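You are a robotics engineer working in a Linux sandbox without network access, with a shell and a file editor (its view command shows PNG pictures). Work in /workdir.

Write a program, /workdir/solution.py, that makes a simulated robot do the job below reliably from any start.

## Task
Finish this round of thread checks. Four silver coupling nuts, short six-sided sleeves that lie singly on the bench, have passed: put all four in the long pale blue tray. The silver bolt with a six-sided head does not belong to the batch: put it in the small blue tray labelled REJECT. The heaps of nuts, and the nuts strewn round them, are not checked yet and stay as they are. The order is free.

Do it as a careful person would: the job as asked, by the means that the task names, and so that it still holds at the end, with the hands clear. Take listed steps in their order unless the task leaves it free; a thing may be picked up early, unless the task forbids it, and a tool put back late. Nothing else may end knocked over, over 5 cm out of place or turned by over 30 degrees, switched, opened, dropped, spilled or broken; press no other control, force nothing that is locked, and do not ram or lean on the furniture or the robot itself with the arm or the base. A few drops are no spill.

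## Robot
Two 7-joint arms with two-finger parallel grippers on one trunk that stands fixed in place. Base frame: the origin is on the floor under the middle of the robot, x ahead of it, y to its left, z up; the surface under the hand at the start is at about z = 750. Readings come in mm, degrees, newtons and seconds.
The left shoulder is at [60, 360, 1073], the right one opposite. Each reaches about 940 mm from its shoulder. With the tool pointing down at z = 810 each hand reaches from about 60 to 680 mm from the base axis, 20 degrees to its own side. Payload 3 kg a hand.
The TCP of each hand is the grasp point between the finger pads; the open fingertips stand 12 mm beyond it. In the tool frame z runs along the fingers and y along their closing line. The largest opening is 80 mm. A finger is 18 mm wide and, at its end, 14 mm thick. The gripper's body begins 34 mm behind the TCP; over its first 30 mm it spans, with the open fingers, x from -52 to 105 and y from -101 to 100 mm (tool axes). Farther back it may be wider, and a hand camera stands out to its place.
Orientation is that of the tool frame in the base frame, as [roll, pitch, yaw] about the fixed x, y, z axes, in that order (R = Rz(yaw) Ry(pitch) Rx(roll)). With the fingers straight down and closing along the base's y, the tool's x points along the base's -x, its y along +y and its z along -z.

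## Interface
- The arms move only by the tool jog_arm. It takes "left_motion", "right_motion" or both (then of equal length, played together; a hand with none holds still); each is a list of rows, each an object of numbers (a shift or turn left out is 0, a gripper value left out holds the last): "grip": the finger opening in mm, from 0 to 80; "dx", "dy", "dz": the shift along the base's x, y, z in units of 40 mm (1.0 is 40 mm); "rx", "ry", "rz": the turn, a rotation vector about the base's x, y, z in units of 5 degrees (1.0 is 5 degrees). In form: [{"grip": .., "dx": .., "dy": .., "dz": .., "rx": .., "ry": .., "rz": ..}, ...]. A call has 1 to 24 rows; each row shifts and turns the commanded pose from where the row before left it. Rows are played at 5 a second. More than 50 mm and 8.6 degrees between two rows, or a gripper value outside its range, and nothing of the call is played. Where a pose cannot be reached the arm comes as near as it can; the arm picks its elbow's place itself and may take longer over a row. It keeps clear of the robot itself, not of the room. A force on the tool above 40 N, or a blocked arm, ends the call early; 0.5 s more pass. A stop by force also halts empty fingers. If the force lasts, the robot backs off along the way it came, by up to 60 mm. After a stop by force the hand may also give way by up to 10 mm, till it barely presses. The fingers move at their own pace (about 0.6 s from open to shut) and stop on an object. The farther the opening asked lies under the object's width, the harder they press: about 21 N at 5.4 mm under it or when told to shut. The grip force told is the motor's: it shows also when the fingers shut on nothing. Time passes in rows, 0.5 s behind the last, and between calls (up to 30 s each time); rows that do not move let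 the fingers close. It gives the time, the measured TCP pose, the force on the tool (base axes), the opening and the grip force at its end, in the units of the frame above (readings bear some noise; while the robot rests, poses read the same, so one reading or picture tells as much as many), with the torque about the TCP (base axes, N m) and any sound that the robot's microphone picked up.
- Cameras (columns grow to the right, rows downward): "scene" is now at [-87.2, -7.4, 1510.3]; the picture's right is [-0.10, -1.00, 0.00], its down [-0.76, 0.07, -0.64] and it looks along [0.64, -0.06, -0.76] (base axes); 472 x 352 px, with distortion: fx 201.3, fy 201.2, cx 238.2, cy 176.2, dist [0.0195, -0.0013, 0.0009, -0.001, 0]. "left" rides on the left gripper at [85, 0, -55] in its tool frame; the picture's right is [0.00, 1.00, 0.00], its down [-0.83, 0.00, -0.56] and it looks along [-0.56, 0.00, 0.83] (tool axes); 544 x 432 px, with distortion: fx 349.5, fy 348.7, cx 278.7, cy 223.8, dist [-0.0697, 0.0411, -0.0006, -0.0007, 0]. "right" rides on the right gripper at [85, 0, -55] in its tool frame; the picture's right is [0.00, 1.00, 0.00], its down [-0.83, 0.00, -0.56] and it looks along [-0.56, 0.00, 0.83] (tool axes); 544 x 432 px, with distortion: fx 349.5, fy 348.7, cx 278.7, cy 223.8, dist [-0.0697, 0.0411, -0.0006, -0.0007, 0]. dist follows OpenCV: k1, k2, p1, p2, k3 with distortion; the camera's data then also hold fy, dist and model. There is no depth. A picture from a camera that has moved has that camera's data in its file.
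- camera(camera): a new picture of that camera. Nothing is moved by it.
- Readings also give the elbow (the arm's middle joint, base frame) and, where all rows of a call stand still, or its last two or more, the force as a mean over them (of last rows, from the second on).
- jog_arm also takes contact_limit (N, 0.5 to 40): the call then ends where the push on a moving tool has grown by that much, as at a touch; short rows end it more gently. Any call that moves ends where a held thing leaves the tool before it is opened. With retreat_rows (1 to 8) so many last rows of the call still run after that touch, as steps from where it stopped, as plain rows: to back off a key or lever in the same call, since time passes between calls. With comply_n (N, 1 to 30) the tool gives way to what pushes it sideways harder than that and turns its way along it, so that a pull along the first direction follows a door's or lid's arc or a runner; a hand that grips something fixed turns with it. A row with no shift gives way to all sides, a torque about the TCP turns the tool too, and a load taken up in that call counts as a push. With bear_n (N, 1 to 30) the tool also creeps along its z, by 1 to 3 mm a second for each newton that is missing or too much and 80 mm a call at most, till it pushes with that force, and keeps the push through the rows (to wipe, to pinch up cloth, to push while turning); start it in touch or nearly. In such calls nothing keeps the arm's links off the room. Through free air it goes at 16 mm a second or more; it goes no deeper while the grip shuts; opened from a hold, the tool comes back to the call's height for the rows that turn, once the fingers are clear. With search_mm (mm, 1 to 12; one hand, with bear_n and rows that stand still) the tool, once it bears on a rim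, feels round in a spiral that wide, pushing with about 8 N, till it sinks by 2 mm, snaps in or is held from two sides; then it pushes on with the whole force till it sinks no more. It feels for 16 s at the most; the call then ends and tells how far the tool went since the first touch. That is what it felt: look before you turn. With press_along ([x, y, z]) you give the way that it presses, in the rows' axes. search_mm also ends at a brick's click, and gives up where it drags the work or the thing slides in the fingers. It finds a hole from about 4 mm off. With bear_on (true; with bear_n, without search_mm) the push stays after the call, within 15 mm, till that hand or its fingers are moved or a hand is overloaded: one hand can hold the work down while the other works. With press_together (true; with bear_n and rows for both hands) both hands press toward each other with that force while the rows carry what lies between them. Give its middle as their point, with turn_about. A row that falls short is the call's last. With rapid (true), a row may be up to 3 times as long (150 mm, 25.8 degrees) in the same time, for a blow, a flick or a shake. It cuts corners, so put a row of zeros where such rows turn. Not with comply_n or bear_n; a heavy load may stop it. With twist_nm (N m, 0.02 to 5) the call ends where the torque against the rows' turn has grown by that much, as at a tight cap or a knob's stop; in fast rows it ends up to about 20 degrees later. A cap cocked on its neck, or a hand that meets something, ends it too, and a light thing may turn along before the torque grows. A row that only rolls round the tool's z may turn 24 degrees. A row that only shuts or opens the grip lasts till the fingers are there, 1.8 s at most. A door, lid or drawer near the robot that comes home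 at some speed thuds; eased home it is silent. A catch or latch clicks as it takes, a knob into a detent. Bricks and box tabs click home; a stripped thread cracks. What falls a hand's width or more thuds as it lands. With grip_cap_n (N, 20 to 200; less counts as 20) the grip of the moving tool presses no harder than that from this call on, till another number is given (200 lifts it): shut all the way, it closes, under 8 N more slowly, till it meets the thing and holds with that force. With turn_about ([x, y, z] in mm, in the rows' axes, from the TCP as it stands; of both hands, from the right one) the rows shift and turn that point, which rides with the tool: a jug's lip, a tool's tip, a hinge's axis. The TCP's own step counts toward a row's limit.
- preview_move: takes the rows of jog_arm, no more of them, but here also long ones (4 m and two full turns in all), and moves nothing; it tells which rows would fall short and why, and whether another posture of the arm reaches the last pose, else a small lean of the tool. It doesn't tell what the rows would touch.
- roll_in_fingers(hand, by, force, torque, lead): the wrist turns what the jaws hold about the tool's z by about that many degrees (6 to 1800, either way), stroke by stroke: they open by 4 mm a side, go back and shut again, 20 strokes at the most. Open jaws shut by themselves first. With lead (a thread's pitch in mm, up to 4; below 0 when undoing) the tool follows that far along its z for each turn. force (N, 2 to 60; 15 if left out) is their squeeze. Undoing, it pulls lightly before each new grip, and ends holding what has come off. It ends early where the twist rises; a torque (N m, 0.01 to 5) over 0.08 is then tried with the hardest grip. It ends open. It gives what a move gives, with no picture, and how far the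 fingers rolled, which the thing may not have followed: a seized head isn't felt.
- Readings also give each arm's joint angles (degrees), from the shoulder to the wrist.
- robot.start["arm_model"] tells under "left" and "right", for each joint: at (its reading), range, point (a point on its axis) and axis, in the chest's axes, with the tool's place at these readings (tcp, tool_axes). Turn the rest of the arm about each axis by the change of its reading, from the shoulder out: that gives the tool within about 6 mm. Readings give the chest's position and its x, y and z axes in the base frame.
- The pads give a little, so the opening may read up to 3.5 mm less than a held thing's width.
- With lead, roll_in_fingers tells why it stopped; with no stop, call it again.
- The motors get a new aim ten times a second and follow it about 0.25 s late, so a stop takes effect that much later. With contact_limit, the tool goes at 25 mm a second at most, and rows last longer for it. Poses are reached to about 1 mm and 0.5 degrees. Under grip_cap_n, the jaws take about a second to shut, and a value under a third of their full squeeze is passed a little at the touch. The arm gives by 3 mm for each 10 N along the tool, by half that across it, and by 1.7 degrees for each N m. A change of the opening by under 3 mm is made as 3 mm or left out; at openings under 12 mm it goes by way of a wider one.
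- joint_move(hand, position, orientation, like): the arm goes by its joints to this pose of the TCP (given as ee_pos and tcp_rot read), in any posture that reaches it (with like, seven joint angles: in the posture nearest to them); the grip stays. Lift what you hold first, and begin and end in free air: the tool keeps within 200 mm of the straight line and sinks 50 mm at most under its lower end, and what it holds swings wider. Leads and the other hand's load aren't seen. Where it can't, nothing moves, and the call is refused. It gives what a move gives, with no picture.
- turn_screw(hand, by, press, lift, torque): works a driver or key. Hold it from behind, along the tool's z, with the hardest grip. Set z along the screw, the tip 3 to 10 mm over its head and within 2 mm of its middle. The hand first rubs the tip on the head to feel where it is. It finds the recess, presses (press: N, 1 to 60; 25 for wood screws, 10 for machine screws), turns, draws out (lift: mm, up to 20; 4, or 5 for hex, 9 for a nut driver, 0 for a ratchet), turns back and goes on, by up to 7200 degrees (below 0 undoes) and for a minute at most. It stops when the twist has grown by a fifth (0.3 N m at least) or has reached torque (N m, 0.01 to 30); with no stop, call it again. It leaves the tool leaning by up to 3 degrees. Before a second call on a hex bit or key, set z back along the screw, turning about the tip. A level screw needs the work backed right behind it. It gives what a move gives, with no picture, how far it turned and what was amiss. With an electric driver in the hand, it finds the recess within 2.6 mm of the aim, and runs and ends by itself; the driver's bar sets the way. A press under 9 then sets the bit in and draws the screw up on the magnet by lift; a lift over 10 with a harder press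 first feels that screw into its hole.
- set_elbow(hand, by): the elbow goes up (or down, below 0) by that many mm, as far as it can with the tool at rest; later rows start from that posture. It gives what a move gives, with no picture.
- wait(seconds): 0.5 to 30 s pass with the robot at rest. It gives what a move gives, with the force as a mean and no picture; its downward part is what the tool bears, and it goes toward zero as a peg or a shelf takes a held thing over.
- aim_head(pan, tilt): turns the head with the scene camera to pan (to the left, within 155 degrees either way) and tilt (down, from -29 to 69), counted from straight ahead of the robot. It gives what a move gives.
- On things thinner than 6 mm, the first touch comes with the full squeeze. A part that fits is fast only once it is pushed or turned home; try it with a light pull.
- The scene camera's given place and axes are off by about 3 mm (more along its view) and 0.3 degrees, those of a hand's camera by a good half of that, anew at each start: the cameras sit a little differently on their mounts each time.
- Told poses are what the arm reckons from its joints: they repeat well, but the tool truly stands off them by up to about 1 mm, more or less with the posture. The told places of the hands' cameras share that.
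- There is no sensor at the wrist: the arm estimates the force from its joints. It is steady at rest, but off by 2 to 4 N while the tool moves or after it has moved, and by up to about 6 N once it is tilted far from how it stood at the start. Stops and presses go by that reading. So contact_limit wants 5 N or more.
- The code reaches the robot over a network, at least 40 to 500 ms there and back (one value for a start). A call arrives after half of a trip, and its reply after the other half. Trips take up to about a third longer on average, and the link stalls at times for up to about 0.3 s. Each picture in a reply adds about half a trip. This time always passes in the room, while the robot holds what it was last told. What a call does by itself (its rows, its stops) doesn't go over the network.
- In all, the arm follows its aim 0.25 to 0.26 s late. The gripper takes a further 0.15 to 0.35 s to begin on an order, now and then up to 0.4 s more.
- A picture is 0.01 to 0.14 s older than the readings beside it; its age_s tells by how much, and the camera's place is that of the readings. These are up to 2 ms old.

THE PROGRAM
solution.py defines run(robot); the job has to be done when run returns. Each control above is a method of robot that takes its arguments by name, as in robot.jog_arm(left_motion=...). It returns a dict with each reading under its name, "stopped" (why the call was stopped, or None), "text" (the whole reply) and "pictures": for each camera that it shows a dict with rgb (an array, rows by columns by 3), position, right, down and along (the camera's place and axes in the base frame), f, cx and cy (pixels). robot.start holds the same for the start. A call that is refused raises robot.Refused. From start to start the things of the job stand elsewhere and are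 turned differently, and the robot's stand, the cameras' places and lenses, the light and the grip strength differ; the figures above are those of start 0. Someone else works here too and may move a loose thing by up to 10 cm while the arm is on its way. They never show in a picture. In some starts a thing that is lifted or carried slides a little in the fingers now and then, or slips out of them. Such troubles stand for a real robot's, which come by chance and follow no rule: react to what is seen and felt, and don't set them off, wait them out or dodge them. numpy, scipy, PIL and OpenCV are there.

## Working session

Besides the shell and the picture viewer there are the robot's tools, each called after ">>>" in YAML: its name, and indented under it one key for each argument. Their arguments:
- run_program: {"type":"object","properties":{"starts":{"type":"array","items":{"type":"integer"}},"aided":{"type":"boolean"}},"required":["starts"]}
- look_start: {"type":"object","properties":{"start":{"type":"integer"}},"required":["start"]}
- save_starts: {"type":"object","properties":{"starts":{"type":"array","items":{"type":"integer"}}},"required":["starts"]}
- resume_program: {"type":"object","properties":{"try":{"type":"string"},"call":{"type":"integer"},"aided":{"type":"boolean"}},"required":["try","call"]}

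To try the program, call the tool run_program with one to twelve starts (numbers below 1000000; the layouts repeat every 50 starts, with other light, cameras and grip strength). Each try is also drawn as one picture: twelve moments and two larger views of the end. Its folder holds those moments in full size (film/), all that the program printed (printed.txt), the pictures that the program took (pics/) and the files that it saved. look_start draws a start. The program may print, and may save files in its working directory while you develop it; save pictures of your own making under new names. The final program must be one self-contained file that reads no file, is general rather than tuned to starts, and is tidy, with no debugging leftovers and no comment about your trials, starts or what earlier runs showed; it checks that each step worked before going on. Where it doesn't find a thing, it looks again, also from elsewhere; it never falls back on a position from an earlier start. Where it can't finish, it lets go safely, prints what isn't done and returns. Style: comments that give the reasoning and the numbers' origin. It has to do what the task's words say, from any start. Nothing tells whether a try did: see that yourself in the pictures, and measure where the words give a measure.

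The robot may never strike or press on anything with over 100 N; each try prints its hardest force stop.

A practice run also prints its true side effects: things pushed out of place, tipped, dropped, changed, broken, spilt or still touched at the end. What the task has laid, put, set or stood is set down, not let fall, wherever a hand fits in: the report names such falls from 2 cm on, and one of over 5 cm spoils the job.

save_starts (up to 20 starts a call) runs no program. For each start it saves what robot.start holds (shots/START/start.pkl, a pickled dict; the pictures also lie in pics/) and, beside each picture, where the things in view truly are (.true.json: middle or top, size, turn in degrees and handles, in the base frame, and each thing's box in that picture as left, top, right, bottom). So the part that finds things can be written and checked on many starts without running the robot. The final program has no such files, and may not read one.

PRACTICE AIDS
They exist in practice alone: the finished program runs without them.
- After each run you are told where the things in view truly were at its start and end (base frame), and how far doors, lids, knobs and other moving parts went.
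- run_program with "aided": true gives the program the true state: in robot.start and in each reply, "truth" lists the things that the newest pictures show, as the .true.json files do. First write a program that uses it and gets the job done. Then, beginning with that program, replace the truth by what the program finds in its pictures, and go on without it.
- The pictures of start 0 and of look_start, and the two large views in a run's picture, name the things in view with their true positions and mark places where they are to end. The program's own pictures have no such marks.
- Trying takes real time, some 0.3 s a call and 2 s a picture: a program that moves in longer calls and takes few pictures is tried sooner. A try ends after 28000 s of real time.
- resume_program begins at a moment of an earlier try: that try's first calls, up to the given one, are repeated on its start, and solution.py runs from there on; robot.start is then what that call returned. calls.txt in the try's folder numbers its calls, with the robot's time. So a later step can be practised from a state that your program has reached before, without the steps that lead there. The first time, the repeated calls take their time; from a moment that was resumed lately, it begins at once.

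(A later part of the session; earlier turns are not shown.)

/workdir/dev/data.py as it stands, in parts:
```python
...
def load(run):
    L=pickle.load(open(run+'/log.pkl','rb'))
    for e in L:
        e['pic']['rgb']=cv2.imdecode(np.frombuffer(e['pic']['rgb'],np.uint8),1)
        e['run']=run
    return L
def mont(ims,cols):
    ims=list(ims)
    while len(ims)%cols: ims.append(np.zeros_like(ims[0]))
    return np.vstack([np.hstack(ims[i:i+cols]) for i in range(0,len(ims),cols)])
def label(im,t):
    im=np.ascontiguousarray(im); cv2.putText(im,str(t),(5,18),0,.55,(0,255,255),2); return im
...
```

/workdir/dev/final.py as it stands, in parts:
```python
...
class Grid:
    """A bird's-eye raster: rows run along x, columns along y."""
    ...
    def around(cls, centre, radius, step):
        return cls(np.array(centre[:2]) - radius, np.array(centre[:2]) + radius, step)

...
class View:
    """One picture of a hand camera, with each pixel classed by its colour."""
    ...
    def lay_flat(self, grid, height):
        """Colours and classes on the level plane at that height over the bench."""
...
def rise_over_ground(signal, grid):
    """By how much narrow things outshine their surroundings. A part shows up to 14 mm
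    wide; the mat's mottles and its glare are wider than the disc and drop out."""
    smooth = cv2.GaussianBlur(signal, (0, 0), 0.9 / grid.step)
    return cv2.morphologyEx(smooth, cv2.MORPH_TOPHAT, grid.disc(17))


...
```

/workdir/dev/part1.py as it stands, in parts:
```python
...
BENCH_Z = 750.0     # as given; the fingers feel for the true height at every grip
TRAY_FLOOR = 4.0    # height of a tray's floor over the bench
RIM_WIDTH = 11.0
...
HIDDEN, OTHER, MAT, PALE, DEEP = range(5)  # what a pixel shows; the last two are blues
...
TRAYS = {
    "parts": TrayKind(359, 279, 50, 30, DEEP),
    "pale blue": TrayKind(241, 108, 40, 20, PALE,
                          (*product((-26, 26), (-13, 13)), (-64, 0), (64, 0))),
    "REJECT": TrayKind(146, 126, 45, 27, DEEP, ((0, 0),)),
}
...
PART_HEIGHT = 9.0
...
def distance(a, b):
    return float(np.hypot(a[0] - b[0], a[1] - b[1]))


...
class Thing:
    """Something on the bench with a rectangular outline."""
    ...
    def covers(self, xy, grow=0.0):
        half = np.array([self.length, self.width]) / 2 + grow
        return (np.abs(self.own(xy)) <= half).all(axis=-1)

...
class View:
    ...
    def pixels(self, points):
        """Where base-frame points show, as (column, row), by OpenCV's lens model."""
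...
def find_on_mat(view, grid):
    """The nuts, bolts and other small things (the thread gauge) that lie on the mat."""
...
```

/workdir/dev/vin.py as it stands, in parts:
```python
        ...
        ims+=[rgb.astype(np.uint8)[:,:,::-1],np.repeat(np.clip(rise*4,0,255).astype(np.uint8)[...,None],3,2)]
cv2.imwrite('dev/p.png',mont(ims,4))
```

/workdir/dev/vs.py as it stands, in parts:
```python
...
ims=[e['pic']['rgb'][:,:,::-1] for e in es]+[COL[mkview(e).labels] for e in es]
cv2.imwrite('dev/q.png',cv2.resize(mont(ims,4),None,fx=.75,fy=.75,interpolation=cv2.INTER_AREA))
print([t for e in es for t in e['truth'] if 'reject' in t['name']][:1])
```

```bash
cd /workdir && ls runs/007_start1; grep -v '^move' runs/007_start1/dbg.txt | cut -c1-260; grep -n -i -B2 -A2 'force' runs/007_start1/calls.txt | cut -c1-300 | head -30; echo; grep -v '^move' runs/007_start7/dbg.txt | grep -E 'inspect|survey|find_again|!!' | cut -c1-330 | head -24
```

```text
calls.txt
dbg.txt
film
film.png
log.pkl
pics
printed.txt
solution.py
   look 0 survey
   look 1 survey
   look 2 survey
   look 3 survey
survey parts@(556 -272)h10:359x279 pale blue@(312 -264)h90:241x108 REJECT@(624 408)h92:146x126 nut@(351 111)h41:22x7 bolt@(314 230)h5:37x6 other@(368 450)h-0:93x12 nut@(331 0)h-40:22x7 nut@(450 170)h-78:22x10 nut@(470 50)h0:22x7 tall 1278
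   look 4 inspect
   fit REJECT@(629 410)h92:146x126
inspect REJECT@(629 410)h92:146x126
   look 5 find_again
find_again bolt@(314 230)h5:37x6 -> bolt@(313 230)h-3:35x5 3.4 (313 230 750 -93 0)
touch_down (313 230 750 -93 0) height 0.6 w50.0 F(1 -1 0) stopped in row 10 (left hand): the force on the tool changed
grip 0 -> 33.0
   look 6 place
   fit REJECT@(629 410)h92:146x126
touch_down (629 410 754 2 0) height 2.7 w33.0 F(-0 1 -1) stopped in row 9 (left hand): the force on the tool changed 
grip 42 -> 42.0
   look 7 inspect
   fit REJECT@(629 410)h92:146x126
inspect REJECT@(629 410)h92:146x126 bolt@(634 412)h85:35x5
   look 8 inspect
   fit pale blue@(312 -264)h90:241x108
inspect pale blue@(312 -264)h90:241x108
   look 9 find_again
find_again nut@(450 170)h-78:22x10 -> nut@(451 172)h-78:22x9 0.7 (451 172 750 12 0)
touch_down (451 172 750 12 0) height 0.3 w36.0 F(-1 1 -1) stopped in row 11 (right hand): the force on the tool change
grip 0 -> 19.7
   look 10 place
   fit pale blue@(312 -264)h92:241x108
touch_down (312 -200 754 0 0) height 1.3 w19.6 F(1 -1 -0) stopped in row 9 (right hand): the force on the tool changed
grip 29 -> 28.6
   look 11 inspect
   fit pale blue@(312 -264)h90:241x108
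inspect pale blue@(312 -264)h90:241x108 nut@(312 -197)h90:20x5
   look 12 find_again
find_again nut@(331 0)h-40:22x7 -> nut@(330 2)h-40:21x10 0.6 (330 2 750 50 0)
touch_down (330 2 750 50 0) height 0.6 w35.6 F(1 -1 1) stopped in row 10 (right hand): the force on the tool passed
grip 0 -> 19.7
   look 13 place
   fit pale blue@(312 -264)h90:241x108
touch_down (299 -290 754 0 0) height -0.7 w19.7 F(-1 0 2) stopped in row 12 (right hand): the force on the tool change
grip 29 -> 28.7
   look 14 inspect
   fit pale blue@(312 -264)h90:241x108
inspect pale blue@(312 -264)h90:241x108 nut@(295 -288)h87:20x5 nut@(312 -197)h89:20x5
   look 15 find_again
find_again nut@(470 50)h0:22x7 -> nut@(470 52)h0:21x10 2.1 (470 52 750 90 0)
touch_down (470 52 750 90 0) height 0.4 w35.7 F(-2 1 -1) stopped in row 10 (right hand): the force on the tool change
grip 0 -> 19.7
   look 16 place
   fit pale blue@(312 -264)h90:241x108
touch_down (325 -238 754 0 0) height 0.6 w19.6 F(-0 1 1) stopped in row 10 (right hand): the force on the tool change
grip 29 -> 28.6
   look 17 inspect
   fit pale blue@(312 -264)h90:241x108
inspect pale blue@(312 -264)h90:241x108 nut@(295 -288)h88:20x5 nut@(312 -197)h-90:20x5 nut@(326 -236)h90:20x5
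   look 18 find_again
find_again nut@(351 111)h41:22x7 -> nut@(349 113)h33:22x8 3.0 (349 113 750 123 0)
touch_down (349 113 750 123 0) height 0.4 w35.8 F(0 -0 -0) stopped in row 9 (right hand): the force on the tool changed
grip 0 -> 19.7
   look 19 place
   fit pale blue@(312 -264)h90:241x108
touch_down (312 -328 754 0 0) height -0.5 w19.7 F(-1 1 1) stopped in row 10 (right hand): the force on the tool change
grip 29 -> 28.7
   look 20 inspect
   fit pale blue@(312 -264)h90:241x108
inspect pale blue@(312 -264)h90:241x108 nut@(295 -288)h86:20x5 nut@(312 -328)h-88:21x5 nut@(312 -197)h-90:20x5 nut@(326 -236)h90:21x5
   look 21 survey
   look 22 survey
   look 23 survey
   look 24 survey
survey parts@(556 -272)h10:359x279 pale blue@(312 -264)h90:241x108 REJECT@(628 412)h92:146x126 other@(368 450)h-0:93x12 tall 1278
   look 25 inspect
   fit REJECT@(630 412)h92:146x126
inspect REJECT@(630 412)h92:146x126 bolt@(634 412)h84:35x5
   look 26 inspect
   fit pale blue@(312 -264)h90:241x108
inspect pale blue@(312 -264)h90:241x108 nut@(295 -288)h88:20x5 nut@(312 -328)h-88:20x6 nut@(312 -197)h90:20x5 nut@(326 -236)h90:20x5
cpu 20.557330249

   look 0 survey
   look 1 survey
   look 2 survey
   look 3 survey
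survey parts@(644 -320)h8:359x279 pale blue@(404 -312)h90:241x108 REJECT@(664 368)h86:146x126 bolt@(416 178)h2:38x6 nut@(425 -51)h-38:22x9 nut@(452 60)h40:22x9 other@(469 399)h-0:94x12 nut@(551 118)h-79:22x11 nut@(566 -0)h3:21x7 tall 828
   look 4 inspect
inspect REJECT@(669 368)h86:146x126
   look 5 find_again
find_again bolt@(416 178)h2:38x6 -> bolt@(413 178)h-0:35x6 2.5 (413 178 750 -90 0)
   look 7 inspect
inspect REJECT@(672 368)h86:146x126 bolt@(670 368)h84:35x4
   look 8 inspect
inspect pale blue@(406 -314)h90:241x108
   look 9 find_again
find_again nut@(551 118)h-79:22x11 -> nut@(547 120)h-79:21x8 0.5 (547 120 750 11 0)
   look 11 inspect
inspect pale blue@(406 -314)h90:241x108 nut@(394 -341)h89:20x4
   look 12 find_again
find_again nut@(425 -51)h-38:22x9 -> nut@(427 -53)h-41:21x10 0.9 (427 -53 750 49 0)
   look 14 inspect
inspect pale blue@(406 -314)h90:241x108 nut@(396 -339)h69:23x5 nut@(420 -340)h89:20x5
   look 15 find_again
find_again nut@(566 -0)h3:21x7 -> nut@(570 -3)h4:21x8 2.5 (570 -3 750 94 0)
   look 17 inspect
```

```bash
cd /workdir && grep -h 'touch_down' runs/007_*/dbg.txt | grep -c changed; grep 'touch_down' runs/007_*/dbg.txt | grep -v changed; sed -n 58,72p runs/007_start1/calls.txt | cut -c1-250; grep -B6 -A3 'tool passed' runs/007_start1/dbg.txt | cut -c1-250; grep -E '^inspect|^survey|^find_again|!!' runs/007_start7/dbg.txt | cut -c1-300 | sed -n 13,40p
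cat > dev/vl.py <<'EOF'
import sys; sys.path.insert(0,'dev')
from data import *
from final import *
def fingers(e):
    c=e['cam']; st=e['state']; R=Rotation.from_euler('xyz',st[c+'_tcp_rot'],degrees=True); w=st[c+'_width']/2
    return [R.apply([(x,s*y,z) for x in (-12,12) for y,z in ((w-4,14),(w+18,14),(w-4,-30),(w+32,-30))])+st[c+'_ee_pos'] for s in (1,-1)]
def mkview(e): return View(e['pic'],fingers(e))
if __name__=='__main__':
    L=load(sys.argv[1]); idx=[int(a) for a in sys.argv[2:]]
    cv2.imwrite('dev/p.png',mont([label(L[i]['pic']['rgb'][:,:,::-1],f"{i} {L[i]['tag']}") for i in idx],min(3,len(idx))))
EOF
python - <<'EOF'
import sys; sys.path.insert(0,'dev')
from vl import *
L=load('runs/007_start7'); ims=[]
for i in (14,20):
    v=mkview(L[i]); g=Grid.around((406,-314),125,.5); rgb,lab=v.lay_flat(g,11)
    rise=rise_over_ground((rgb[...,0]+rgb[...,1])/2/(rgb[...,2]+10),g)
    ims+=[rgb.astype(np.uint8)[110:390,:,::-1],np.repeat(np.clip(rise*1200,0,255).astype(np.uint8)[110:390,:,None],3,2)]
    print(rgb[250,250],rgb[250,150],rgb[250,60])
cv2.imwrite('dev/p.png',mont(ims,2))
EOF
```

```text
29
runs/007_start0/dbg.txt:touch_down (499 69 750 9 0) height 0.3 w35.9 F(-0 0 -2) stopped in row 11 (right hand): the force on the tool change
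runs/007_start0/dbg.txt:touch_down (347 -390 754 0 0) height -0.6 w19.7 F(-1 1 0) stopped in row 10 (right hand): the force on the tool change
runs/007_start0/dbg.txt:touch_down (378 -101 750 49 0) height 0.3 w35.6 F(-0 0 -0) stopped in row 12 (right hand): the force on the tool change
runs/007_start0/dbg.txt:touch_down (373 -392 754 0 0) height 0.5 w19.7 F(-1 -1 -1) stopped in row 10 (right hand): the force on the tool change
runs/007_start0/dbg.txt:touch_down (519 -51 750 91 0) height 0.3 w35.6 F(0 0 -0) stopped in row 11 (right hand): the force on the tool change
runs/007_start0/dbg.txt:touch_down (399 10 750 126 0) height 0.3 w35.9 F(0 2 0) stopped in row 11 (right hand): the force on the tool change
runs/007_start1/dbg.txt:touch_down (451 172 750 12 0) height 0.3 w36.0 F(-1 1 -1) stopped in row 11 (right hand): the force on the tool change
runs/007_start1/dbg.txt:touch_down (330 2 750 50 0) height 0.6 w35.6 F(1 -1 1) stopped in row 10 (right hand): the force on the tool passed
runs/007_start1/dbg.txt:touch_down (299 -290 754 0 0) height -0.7 w19.7 F(-1 0 2) stopped in row 12 (right hand): the force on the tool change
runs/007_start1/dbg.txt:touch_down (470 52 750 90 0) height 0.4 w35.7 F(-2 1 -1) stopped in row 10 (right hand): the force on the tool change
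runs/007_start1/dbg.txt:touch_down (325 -238 754 0 0) height 0.6 w19.6 F(-0 1 1) stopped in row 10 (right hand): the force on the tool change
runs/007_start1/dbg.txt:touch_down (312 -328 754 0 0) height -0.5 w19.7 F(-1 1 1) stopped in row 10 (right hand): the force on the tool change
runs/007_start12/dbg.txt:touch_down (550 117 750 12 0) height 0.2 w36.0 F(0 -1 -2) stopped in row 11 (right hand): the force on the tool change
runs/007_start12/dbg.txt:touch_down (398 -343 754 0 0) height 0.4 w19.6 F(-1 -2 0) stopped in row 10 (right hand): the force on the tool change
runs/007_start12/dbg.txt:touch_down (431 -54 750 50 0) height 0.1 w36.2 F(2 -2 -1) stopped in row 10 (right hand): the force on the tool change
runs/007_start12/dbg.txt:touch_down (573 -2 750 92 0) height 0.1 w35.6 F(-0 -3 -0) stopped in row 10 (right hand): the force on the tool change
runs/007_start12/dbg.txt:touch_down (452 59 750 123 0) height 0.2 w35.8 F(0 -2 -2) stopped in row 11 (right hand): the force on the tool change
runs/007_start12/dbg.txt:touch_down (398 -289 754 0 0) height -0.2 w19.6 F(2 -1 0) stopped in row 11 (right hand): the force on the tool change
runs/007_start20/dbg.txt:touch_down (448 169 750 9 0) height 0.5 w36.3 F(-1 -1 0) stopped in row 11 (right hand): the force on the tool change
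runs/007_start20/dbg.txt:touch_down (328 -3 750 48 0) height 0.4 w35.4 F(0 0 0) stopped in row 11 (right hand): the force on the tool change
runs/007_start20/dbg.txt:touch_down (295 -290 754 0 0) height -0.5 w19.6 F(-2 1 1) stopped in row 12 (right hand): the force on the tool change
runs/007_start20/dbg.txt:touch_down (470 46 750 91 0) height 0.3 w36.3 F(-0 1 2) stopped in row 10 (right hand): the force on the tool change
runs/007_start20/dbg.txt:touch_down (321 -238 754 0 0) height 0.8 w19.6 F(-1 -0 3) stopped in row 10 (right hand): the force on the tool change
runs/007_start20/dbg.txt:touch_down (295 -240 754 0 0) height -0.2 w19.6 F(-0 1 1) stopped in row 10 (right hand): the force on the tool change
runs/007_start23/dbg.txt:touch_down (551 169 750 13 0) height 0.4 w35.4 F(-1 0 1) stopped in row 11 (right hand): the force on the tool change
runs/007_start23/dbg.txt:touch_down (398 -290 754 0 0) height 0.1 w19.7 F(-0 0 1) stopped in row 10 (right hand): the force on the tool change
runs/007_start23/dbg.txt:touch_down (431 -0 750 48 0) height 0.3 w36.2 F(-0 1 2) stopped in row 10 (right hand): the force on the tool change
runs/007_start23/dbg.txt:touch_down (398 -238 754 0 0) height 0.0 w19.7 F(0 1 1) stopped in row 10 (right hand): the force on the tool change
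runs/007_start23/dbg.txt:touch_down (573 51 750 92 0) height 0.7 w35.7 F(-1 1 1) stopped in row 10 (right hand): the force on the tool change
runs/007_start23/dbg.txt:touch_down (452 112 750 124 0) height 0.5 w36.2 F(-0 1 1) stopped in row 10 (right hand): the force on the tool change
runs/007_start23/dbg.txt:touch_down (424 -238 754 0 0) height 0.8 w19.7 F(-1 2 1) stopped in row 10 (right hand): the force on the tool change
runs/007_start7/dbg.txt:touch_down (547 120 750 11 0) height 0.3 w35.3 F(1 2 -1) stopped in row 12 (right hand): the force on the tool change
runs/007_start7/dbg.txt:touch_down (394 -340 754 0 0) height -0.1 w19.8 F(-0 0 -1) stopped in row 11 (right hand): the force on the tool change
runs/007_start7/dbg.txt:touch_down (427 -53 750 49 0) height 0.3 w35.7 F(1 2 0) stopped in row 10 (right hand): the force on the tool change
runs/007_start7/dbg.txt:touch_down (570 -3 750 94 0) height 0.3 w35.7 F(0 2 0) stopped in row 10 (right hand): the force on the tool change
runs/007_start7/dbg.txt:touch_down (452 58 750 124 0) height 0.3 w35.7 F(1 2 1) stopped in row 10 (right hand): the force on the tool change
runs/007_start8/dbg.txt:touch_down (447 69 750 10 0) height 0.5 w35.9 F(-1 -1 -1) stopped in row 10 (right hand): the force on the tool change
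runs/007_start8/dbg.txt:touch_down (308 -430 754 0 0) height -0.7 w19.5 F(1 -0 -1) stopped in row 10 (right hand): the force on the tool change
runs/007_start8/dbg.txt:touch_down (327 -103 750 49 0) height 0.7 w36.3 F(0 -0 -1) stopped in row 10 (right hand): the force on the tool change
runs/007_start8/dbg.txt:touch_down (295 -340 754 0 0) height -0.4 w19.5 F(0 1 -1) stopped in row 11 (right hand): the force on the tool change
runs/007_start8/dbg.txt:touch_down (470 -52 750 92 0) height 0.7 w36.3 F(-2 0 -1) stopped in row 10 (right hand): the force on the tool change
runs/007_start8/dbg.txt:touch_down (321 -340 754 0 0) height -0.1 w19.5 F(1 0 0) stopped in row 10 (right hand): the force on the tool change
runs/007_start8/dbg.txt:touch_down (350 9 750 124 0) height 0.6 w36.3 F(-1 -0 0) stopped in row 11 (right hand): the force on the tool change
runs/007_start8/dbg.txt:touch_down (321 -392 754 0 0) height -0.5 w19.5 F(-0 1 0) stopped in row 11 (right hand): the force on the tool change
runs/007_start9/dbg.txt:touch_down (501 120 750 11 0) height 0.4 w36.0 F(1 0 1) stopped in row 11 (right hand): the force on the tool change
runs/007_start9/dbg.txt:touch_down (380 -51 750 49 0) height 0.3 w36.2 F(2 -0 1) stopped in row 10 (right hand): the force on the tool change
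runs/007_start9/dbg.txt:touch_down (347 -286 754 0 0) height 0.3 w19.8 F(0 1 1) stopped in row 10 (right hand): the force on the tool change
runs/007_start9/dbg.txt:touch_down (521 -1 750 90 0) height 0.2 w36.4 F(1 0 -0) stopped in row 11 (right hand): the force on the tool change
runs/007_start9/dbg.txt:touch_down (373 -340 754 0 0) height 0.9 w19.6 F(0 0 2) stopped in row 10 (right hand): the force on the tool change
runs/007_start9/dbg.txt:touch_down (400 60 750 124 0) height 0.2 w36.4 F(0 1 1) stopped in row 11 (right hand): the force on the tool change
runs/007_start9/dbg.txt:touch_down (373 -288 754 0 0) height 0.5 w19.8 F(-1 0 0) stopped in row 10 (right hand): the force on the tool change
58 109.6 s camera
59 110.8 s jog_arm
60 111.9 s jog_arm
61 114.9 s jog_arm
62 117.5 s jog_arm
63 118.4 s jog_arm
64 119.8 s jog_arm
65 121.4 s jog_arm
66 124.3 s jog_arm
67 124.7 s camera
68 127.8 s jog_arm
69 130.9 s jog_arm
70 131.9 s jog_arm
71 133.5 s jog_arm
72 135.6 s jog_arm
inspect pale blue@(312 -264)h90:241x108 nut@(312 -197)h90:20x5
move 109.3 right (312 -264 889 -0 -0) (331 0 838 50 0) (331 0 838 50 0) at (330 0 838 50 -0) w35.6 q(37 9 15 147 -6 25 7) lean 0
   look 12 find_again
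find_again nut@(331 0)h-40:22x7 -> nut@(330 2)h-40:21x10 0.6 (330 2 750 50 0)
move 110.8 right (330 2 838 50 0) at (331 1 837 50 0) w35.6 q(37 9 15 147 -6 24 8) lean 0
move 111.9 right (330 2 810 50 0) at (330 2 810 50 0) w35.6 q(38 14 14 146 -10 20 10) lean 0
touch_down (330 2 750 50 0) height 0.6 w35.6 F(1 -1 1) stopped in row 10 (right hand): the force on the tool passed
move 118.4 right (331 2 751 50 0) at (331 2 751 50 0) w35.6 q(42 24 8 144 -16 12 15) lean 0
grip 0 -> 19.7
move 121.4 right (330 2 803 50 0) at (330 2 803 50 0) w19.7 q(38 15 13 146 -11 19 11) lean 0
inspect pale blue@(406 -314)h90:241x108 nut@(397 -339)h65:24x8 nut@(394 -288)h89:19x4 nut@(420 -340)h-89:20x5 nut@(422 -287)h90:20x6
survey parts@(640 -320)h8:359x279 pale blue@(404 -312)h90:241x108 REJECT@(668 368)h86:146x126 other@(470 399)h-0:92x12 tall 834
inspect REJECT@(670 368)h86:146x126 bolt@(670 368)h84:35x4
inspect pale blue@(406 -314)h90:241x108 nut@(398 -339)h71:25x9 other@(394 -288)h90:18x3 nut@(420 -340)h-89:20x5 nut@(422 -287)h-90:20x5
survey parts@(640 -320)h8:359x279 pale blue@(404 -312)h90:241x108 REJECT@(668 368)h86:146x126 other@(471 399)h-0:92x12 tall 828
inspect REJECT@(670 368)h86:146x126 bolt@(670 368)h83:35x4
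inspect pale blue@(406 -314)h90:241x108 nut@(397 -339)h61:26x7 other@(394 -289)h88:18x3 nut@(420 -340)h-89:20x5 nut@(422 -288)h90:20x6
survey parts@(644 -320)h8:359x279 pale blue@(408 -312)h90:241x108 REJECT@(668 366)h86:146x126 other@(469 398)h-0:92x12 nut@(498 384)h5:23x9 tall 828
inspect REJECT@(670 368)h86:146x126 bolt@(670 368)h84:35x4
inspect pale blue@(406 -314)h90:241x108 nut@(397 -338)h62:25x7 nut@(394 -288)h88:19x3 nut@(420 -340)h89:20x5 nut@(422 -287)h90:20x5
survey parts@(640 -320)h8:359x279 pale blue@(404 -312)h90:241x108 REJECT@(668 368)h86:146x126 other@(470 399)h-0:93x12 tall 828
inspect REJECT@(670 368)h86:146x126 bolt@(670 368)h83:35x4
inspect pale blue@(406 -314)h90:241x108 nut@(397 -338)h58:25x8 other@(394 -289)h88:18x2 nut@(420 -340)h90:20x5 nut@(422 -287)h-90:20x5
survey parts@(640 -320)h8:359x279 pale blue@(404 -312)h90:241x108 REJECT@(668 368)h86:146x126 other@(471 399)h-0:91x12 tall 828
inspect REJECT@(670 368)h88:146x126 bolt@(670 368)h83:35x4
inspect pale blue@(406 -311)h90:241x108 nut@(397 -339)h68:24x8 other@(394 -288)h89:19x3 nut@(420 -340)h-90:20x5 nut@(422 -287)h-90:20x5
survey parts@(644 -320)h8:359x279 pale blue@(408 -312)h90:241x108 REJECT@(668 368)h86:146x126 other@(470 398)h-0:92x12 nut@(498 385)h-29:24x9 tall 828
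inspect REJECT@(670 368)h86:146x126 bolt@(670 368)h83:35x4
inspect pale blue@(406 -314)h90:241x108 nut@(398 -339)h69:25x9 other@(394 -288)h88:19x3 nut@(420 -340)h90:20x5 nut@(422 -287)h89:20x6
survey parts@(644 -320)h8:359x279 pale blue@(408 -312)h90:241x108 REJECT@(668 368)h86:146x126 other@(469 398)h-0:91x12 nut@(499 383)h-11:22x9 tall 828
inspect REJECT@(670 368)h86:146x126 bolt@(669 368)h84:35x5
inspect pale blue@(406 -314)h90:241x108 nut@(398 -339)h70:25x9 nut@(394 -288)h89:18x3 nut@(420 -340)h-89:20x5 nut@(422 -287)h89:20x6
survey parts@(640 -320)h8:359x279 pale blue@(404 -312)h90:241x108 REJECT@(668 368)h86:146x126 other@(470 400)h-0:93x12 tall 828
inspect REJECT@(670 370)h86:146x126 bolt@(670 368)h84:34x4
inspect pale blue@(406 -314)h90:241x108 nut@(398 -339)h74:24x10 other@(394 -288)h89:19x2 nut@(420 -340)h-89:20x5 nut@(422 -287)h89:20x6
survey parts@(640 -320)h8:359x279 pale blue@(404 -312)h90:241x108 REJECT@(668 368)h88:146x126 other@(471 399)h-0:92x12 tall 828
inspect REJECT@(670 368)h86:146x126 bolt@(670 368)h83:35x4
inspect pale blue@(406 -314)h90:241x108 nut@(398 -339)h66:24x10 other@(394 -288)h90:19x3 nut@(420 -340)h-89:20x5 nut@(422 -287)h90:20x5
[195.98926 230.47949 246.28125] [194.73242 230.6836  245.7461 ] [139.10156 179.6875  240.35156]
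[177.98926 214.69727 233.58301] [180.25    216.09375 233.21875] [129.33008 168.33008 226.21387]
```

View /workdir/dev/p.png

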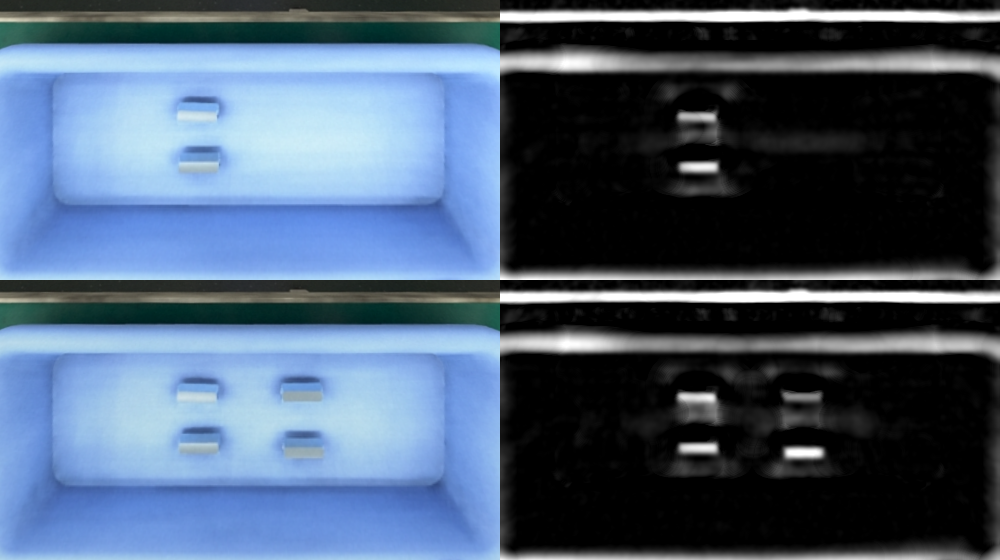

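```bash
cd /workdir && grep -n -E 'look [0-9]+ (survey|find_again)|^survey' runs/007_start7/dbg.txt | sed -n 14,40p | cut -c1-60 | tr '\n' ';'; cat > dev/vin2.py <<'EOF'
import sys; sys.path.insert(0,'dev')
from vl import *
import re
ims=[]
def sig(rgb,g):
    s=cv2.GaussianBlur(rgb,(0,0),1.0/g.step)
    floor=cv2.medianBlur(s.astype(np.uint8),int(31/g.step)|1).astype(np.float32)
    return np.linalg.norm(s-floor,axis=-1)/(floor[...,2]+10)
for r in (7,12,1,0,20,9):
    r=f'runs/007_start{r}'; L=load(r); txt=open(r+'/dbg.txt').read()
    for name in ('REJECT','pale blue'):
        m=re.findall(r'look (\d+) inspect\n   fit '+name+r'@\((-?\d+) (-?\d+)\)h(\d+)',txt)[-1]
        i,x,y,h=map(int,m); v=mkview(L[i]); g=Grid.around((x,y),125,.7); rgb,lab=v.lay_flat(g,11)
        sl=(slice(88,268),slice(None) if name!='REJECT' else slice(80,280))
        ims+=[rgb.astype(np.uint8)[sl][:,:,::-1],np.repeat(np.clip(sig(rgb,g)*800,0,255).astype(np.uint8)[sl][...,None],3,2)]
cv2.imwrite('dev/q.png',np.vstack([np.hstack(ims[i:i+4]) for i in range(0,len(ims),4)]))
L=load('runs/007_start7'); out=[]
for i,e in enumerate(L):
    if e['tag']=='survey' and len(out)<3:
        v=mkview(e)
        if any(t.kind=='nut' and distance(t.centre,(498,384))<10 for t in find_on_mat(v,Grid.around((470,400),150,1.))):
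            im=e['pic']['rgb'][:,:,::-1].copy(); u=v.pixels(np.array([498,384,757.])).astype(int); cv2.circle(im,tuple(map(int,u)),25,(0,0,255),1); out.append(label(im,i))
cv2.imwrite('dev/p.png',mont(out,3))
EOF
python dev/vin2.py
```

```text
136:   look 24 survey;138:survey parts@(640 -320)h8:359x279 pale blue@(404 -312)h9;154:   look 27 survey;156:   look 28 survey;158:   look 29 survey;160:   look 30 survey;163:   look 31 survey;165:   look 32 survey;167:   look 33 survey;169:   look 34 survey;171:survey parts@(640 -320)h8:359x279 pale blue@(404 -312)h9;187:   look 37 survey;189:   look 38 survey;191:   look 39 survey;193:   look 40 survey;195:   look 41 survey;197:   look 42 survey;200:   look 43 survey;202:   look 44 survey;204:   look 45 survey;206:   look 46 survey;208:   look 47 survey;210:   look 48 survey;212:survey parts@(644 -320)h8:359x279 pale blue@(408 -312)h9;228:   look 51 survey;230:   look 52 survey;233:   look 53 survey;
```

View /workdir/dev/q.png

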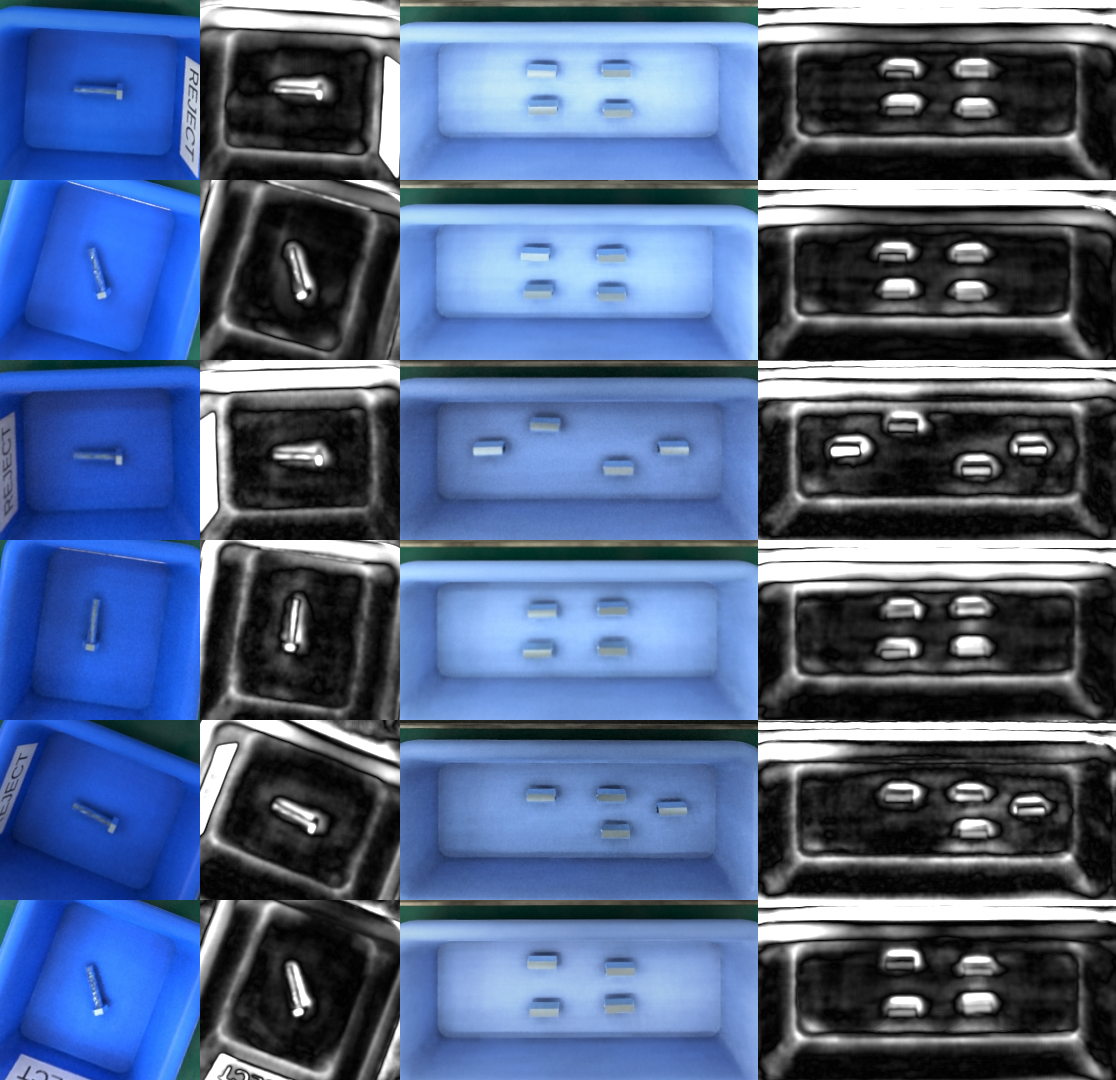

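View /workdir/dev/p.png

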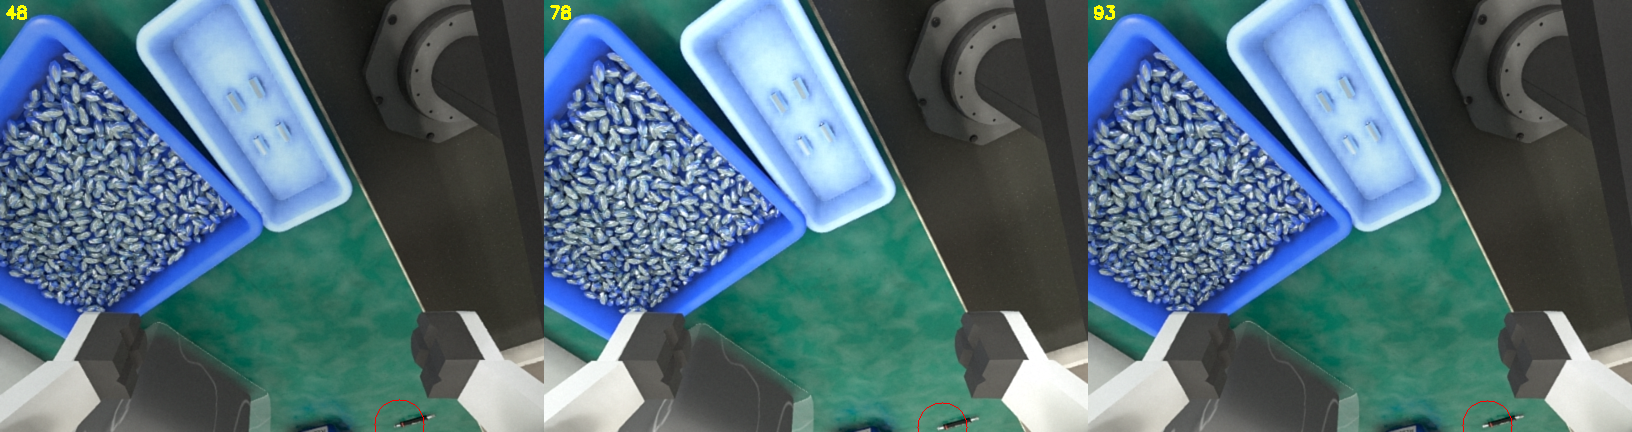

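```bash
cd /workdir && cat > dev/evalin.py <<'EOF'
import sys; sys.path.insert(0,'dev')
from vl import *
import re,os
def cases():
    for r in sorted(glob.glob('runs/00[56]_*')):
        n=0
        for e in load(r):
            if e['tag']!='after': continue
            name='REJECT' if e['cam']=='left' else 'pale blue'
            t=[t for t in e['truth'] if ('reject' if name=='REJECT' else 'pale') in t['name']][0]
            n+=name!='REJECT'
            k=TRAYS[name]
            yield r,e,Thing(name,np.array(t['centre'][:2])+(-2,0),t['yaw']+90*(name=='REJECT'),k.length,k.width),1 if name=='REJECT' else n
    for r in sorted(glob.glob('runs/007_*')):
        L=load(r); txt=open(r+'/dbg.txt').read()
        for name in ('REJECT','pale blue'):
            k=TRAYS[name]
            for n,m in enumerate(re.findall(r'look (\d+) inspect\n   fit '+name+r'@\((-?\d+) (-?\d+)\)h(\d+)',txt)[:7]):
                i,x,y,h=map(int,m)
                yield r,L[i],Thing(name,np.array([x,y],float),h,k.length,k.width),min(n,1 if name=='REJECT' else 4)
def energy(view,tray):
    kind, height = TRAYS[tray.kind], TRAY_FLOOR + PART_HEIGHT - 2
    grid = Grid.around(tray.centre, 130, 1.0)
    rgb, labels = view.lay_flat(grid, height)
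    eye = np.array(view.camera["position"])
    at_rim = grid.xy + (eye[:2] - grid.xy) * (kind.height - height) / (eye[2] - BENCH_Z - height)
    floor = (tray.covers(grid.xy, 1 - kind.slope) & tray.covers(at_rim, -3 - RIM_WIDTH) & (labels != HIDDEN))
    s=cv2.GaussianBlur(rgb,(0,0),.8)
    s[~floor]=np.median(s[floor],axis=0)
    g=cv2.medianBlur(s.astype(np.uint8),31).astype(np.float32)
    d=np.linalg.norm(s-g,axis=-1)/(g[...,2]+10)*floor
    return grid,d,np.sqrt(cv2.GaussianBlur(d*d,(0,0),3.0)),rgb
if __name__=='__main__':
    from scipy.ndimage import maximum_filter
    res={}
    for r,e,tray,n in cases():
        grid,d,E,rgb=energy(mkview(e),tray)
        E2=E.copy(); pk=[]
        for j in range(n+1):
            i=np.unravel_index(E2.argmax(),E.shape); pk.append(E2[i]); E2[np.linalg.norm(grid.xy-grid.xy[i],axis=-1)<(20 if tray.kind!='REJECT' else 42)]=0
        res.setdefault(tray.kind,[]).append((pk[n-1] if n else np.nan,pk[n],r[5:],n))
    for k,a in res.items():
        print(k,len(a))
        print(' weakest true',[(round(float(x[0]),2),x[2],x[3]) for x in sorted([x for x in a if x[3]],key=lambda x:x[0])[:6]],'median',np.nanmedian([x[0] for x in a]))
        print(' strongest false',[(round(float(x[1]),2),x[2],x[3]) for x in sorted(a,key=lambda x:-x[1])[:6]],'median',np.nanmedian([x[1] for x in a]))
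EOF
time python dev/evalin.py
```

```text
REJECT 46
 weakest true [(0.29, '006_start23', 1), (0.29, '005_start7', 1), (0.31, '007_start7', 1), (0.31, '005_start12', 1), (0.31, '006_start26', 1), (0.32, '005_start10', 1)] median 0.33416515588760376
 strongest false [(0.4, '007_start20', 0), (0.39, '007_start9', 0), (0.39, '007_start8', 0), (0.37, '005_start1', 1), (0.37, '007_start9', 1), (0.36, '007_start8', 1)] median 0.3154014
pale blue 121
 weakest true [(0.29, '006_start23', 4), (0.29, '006_start58', 4), (0.32, '007_start23', 4), (0.32, '006_start28', 4), (0.33, '006_start58', 3), (0.33, '007_start1', 4)] median 0.4087108373641968
 strongest false [(0.53, '007_start7', 0), (0.51, '007_start9', 0), (0.51, '005_start2', 1), (0.51, '007_start12', 0), (0.5, '007_start20', 0), (0.5, '005_start8', 3)] median 0.39105183
real	0m11.314s
user	0m11.239s
sys	0m0.311s
```

```bash
cd /workdir && cat > dev/vin3.py <<'EOF'
import sys; sys.path.insert(0,'dev')
from evalin import *
ims=[]
for r,e,tray,n in cases():
    if (r[5:],n,tray.kind[0]) in (('007_start20',0,'R'),('007_start9',1,'R'),('005_start1',1,'R'),('007_start7',0,'p'),('005_start2',1,'p'),('005_start8',3,'p')) and len(ims)<24:
        grid,d,E,rgb=energy(mkview(e),tray)
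        ims+=[rgb.astype(np.uint8)[:,:,::-1],np.repeat(np.clip(d*600,0,255).astype(np.uint8)[...,None],3,2)]
cv2.imwrite('dev/p.png',mont(ims,6))
EOF
python dev/vin3.py && echo ok
```

```text
ok
```

View /workdir/dev/p.png

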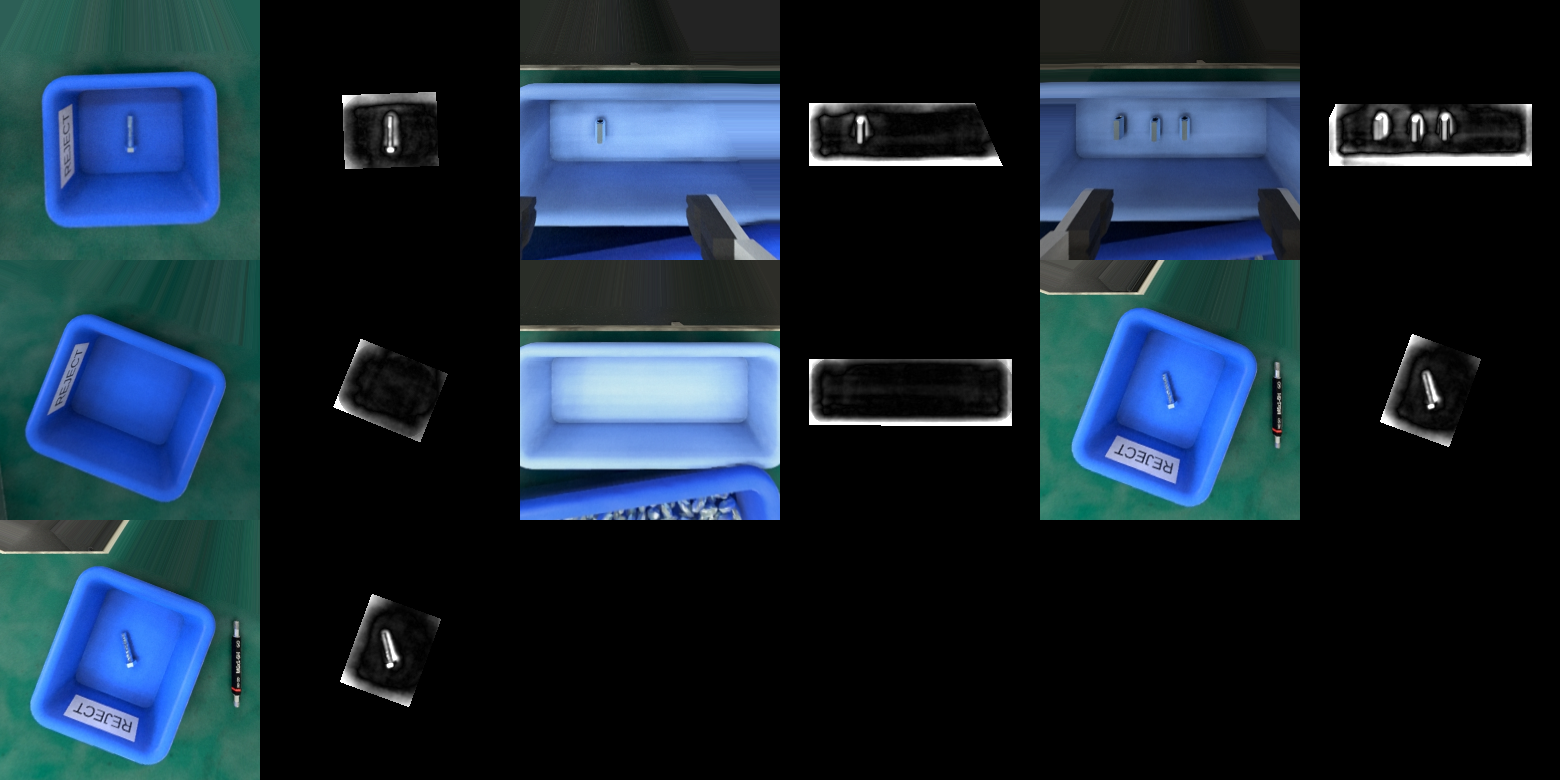

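```bash
cd /workdir && cat > dev/evalin2.py <<'EOF'
import sys; sys.path.insert(0,'dev')
from evalin import *
def prep(view,tray):
    kind, height = TRAYS[tray.kind], TRAY_FLOOR + PART_HEIGHT - 2
    grid = Grid.around(tray.centre, 130, 1.0)
    rgb, labels = view.lay_flat(grid, height)
    eye = np.array(view.camera["position"])
    at_rim = grid.xy + (eye[:2] - grid.xy) * (kind.height - height) / (eye[2] - BENCH_Z - height)
    floor = (tray.covers(grid.xy, 2 - kind.slope) & tray.covers(at_rim, -3 - RIM_WIDTH) & (labels != HIDDEN))
    return grid,rgb,floor
def tensor(sd,si):
    def f(rgb,floor):
        s=cv2.GaussianBlur(rgb,(0,0),sd)/np.median(rgb[...,2][floor])
        gx,gy=np.gradient(s,axis=(0,1))
        a,b,c=(cv2.GaussianBlur((p*q).sum(-1)*floor,(0,0),si) for p,q in((gx,gx),(gx,gy),(gy,gy)))
        return np.sqrt(np.maximum(0,(a+c)/2-np.hypot((a-c)/2,b)))*10
    return f
def med(k,si):
    def f(rgb,floor):
        s=cv2.GaussianBlur(rgb,(0,0),.8); g=cv2.medianBlur(s.astype(np.uint8),k).astype(np.float32)
        d=np.linalg.norm(s-g,axis=-1)/(g[...,2]+10)*floor
        return np.sqrt(cv2.GaussianBlur(d*d,(0,0),si))
    return f
def hp(sd,si,chroma):
    def f(rgb,floor):
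        x=(rgb[...,0]+rgb[...,1])/2/(rgb[...,2]+10)
        s=cv2.GaussianBlur(x,(0,0),sd); g=cv2.medianBlur(np.clip(s*200,0,255).astype(np.uint8),chroma)/200
        d=(s-g)*floor
        return np.sqrt(cv2.GaussianBlur(d*d,(0,0),si))
    return f
C=[(r,tray,n,*prep(mkview(e),tray)) for r,e,tray,n in cases()]
for nm,f in dict(t15=tensor(1,5),t14=tensor(1,4),t16=tensor(1,6.5),t155=tensor(1.5,5),m31=med(31,3),m17=med(17,3),m11=med(11,4),c15=hp(.8,4,15)).items():
    res={}
    for r,tray,n,grid,rgb,floor in C:
        E=f(rgb,floor); pk=[]
        for j in range(n+1):
            i=np.unravel_index(E.argmax(),E.shape); pk.append(E[i]); E[np.linalg.norm(grid.xy-grid.xy[i],axis=-1)<(21 if tray.kind!='REJECT' else 42)]=0
        res.setdefault(tray.kind,[]).append((pk[n-1] if n else np.nan,pk[n]))
    print(nm,end=' ')
    for k,a in res.items():
        a=np.array(a); print('|',k,'true',np.round(np.nanpercentile(a[:,0],(0,5,50)),3),'false',np.round(np.percentile(a[:,1],(50,95,100)),3),end=' ')
    print()
EOF
time python dev/evalin2.py
```

```text
t15 | REJECT true [0.566 0.589 0.692] false [0.115 0.209 0.241] | pale blue true [0.28  0.295 0.458] false [0.282 0.396 0.469] 
t14 | REJECT true [0.631 0.665 0.782] false [0.091 0.159 0.186] | pale blue true [0.306 0.329 0.506] false [0.313 0.436 0.511] 
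t16 | REJECT true [0.475 0.489 0.579] false [0.145 0.231 0.306] | pale blue true [0.24  0.251 0.382] false [0.25  0.361 0.398] 
t155 | REJECT true [0.435 0.447 0.515] false [0.107 0.17  0.195] | pale blue true [0.236 0.251 0.365] false [0.244 0.323 0.382] 
m31 | REJECT true [0.276 0.288 0.325] false [0.119 0.205 0.306] | pale blue true [0.235 0.245 0.335] false [0.241 0.278 0.291] 
m17 | REJECT true [0.266 0.271 0.335] false [0.054 0.115 0.188] | pale blue true [0.178 0.187 0.29 ] false [0.15  0.199 0.209] 
m11 | REJECT true [0.189 0.19  0.25 ] false [0.026 0.052 0.091] | pale blue true [0.1   0.116 0.199] false [0.085 0.124 0.14 ] 
c15 | REJECT true [0.179 0.185 0.211] false [0.011 0.018 0.021] | pale blue true [0.062 0.071 0.118] false [0.023 0.037 0.045] 
real	0m25.698s
user	0m25.261s
sys	0m0.721s
```

```bash
cd /workdir && python - <<'EOF'
s=open('dev/evalin2.py').read()
a=s.index('for nm,f in dict(')
s=s[:a]+'''
def two(k,si,w):
    # chroma and brightness differences from the local median, brightness weighted by w
    def f(rgb,floor):
        s=cv2.GaussianBlur(rgb,(0,0),.8); g=cv2.medianBlur(s.astype(np.uint8),k).astype(np.float32)
        gr=lambda x:(x[...,0]+x[...,1])/2/(x[...,2]+10)
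        d2=((gr(s)-gr(g))**2+(w*(s-g)[...,2]/(g[...,2]+10))**2)*floor
        return np.sqrt(cv2.GaussianBlur(d2,(0,0),si))
    return f
def blue(k,si,m):
    def f(rgb,floor):
        s=cv2.GaussianBlur(rgb,(0,0),.8); g=cv2.medianBlur(s.astype(np.uint8),k).astype(np.float32)
        d=((s-g)@np.array([m/2,m/2,-1],np.float32))/(g[...,2]+10)*floor
        return np.sqrt(cv2.GaussianBlur(d*d,(0,0),si))
    return f
for nm,f in dict(two15=two(15,4,1),two15h=two(15,4,.5),two21=two(21,4,.6),b0=blue(15,4,0),b3=blue(15,4,.3),b5=blue(15,4,.5),b521=blue(21,4,.5),b321=blue(21,4,.3),b7=blue(21,4,.7)).items():
'''+s[s.index('    res={}',a):]
open('dev/evalin3.py','w').write(s)
EOF
python dev/evalin3.py
```

```text
two15 | REJECT true [0.184 0.191 0.211] false [0.035 0.074 0.133] | pale blue true [0.108 0.123 0.162] false [0.094 0.141 0.167] 
two15h | REJECT true [0.174 0.18  0.202] false [0.02  0.038 0.068] | pale blue true [0.078 0.082 0.116] false [0.049 0.08  0.096] 
two21 | REJECT true [0.189 0.191 0.213] false [0.034 0.066 0.112] | pale blue true [0.093 0.105 0.133] false [0.073 0.103 0.124] 
b0 | REJECT true [0.075 0.091 0.115] false [0.034 0.073 0.098] | pale blue true [0.079 0.09  0.142] false [0.086 0.124 0.145] 
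b3 | REJECT true [0.087 0.095 0.109] false [0.031 0.067 0.105] | pale blue true [0.06  0.075 0.113] false [0.074 0.111 0.134] 
b5 | REJECT true [0.097 0.108 0.127] false [0.03  0.063 0.123] | pale blue true [0.056 0.064 0.099] false [0.063 0.099 0.116] 
b521 | REJECT true [0.119 0.129 0.155] false [0.047 0.092 0.163] | pale blue true [0.062 0.071 0.104] false [0.081 0.109 0.129] 
b321 | REJECT true [0.112 0.116 0.142] false [0.049 0.099 0.151] | pale blue true [0.074 0.085 0.122] false [0.093 0.125 0.14 ] 
b7 | REJECT true [0.158 0.162 0.179] false [0.045 0.086 0.162] | pale blue true [0.056 0.06  0.105] false [0.063 0.086 0.109] 
```

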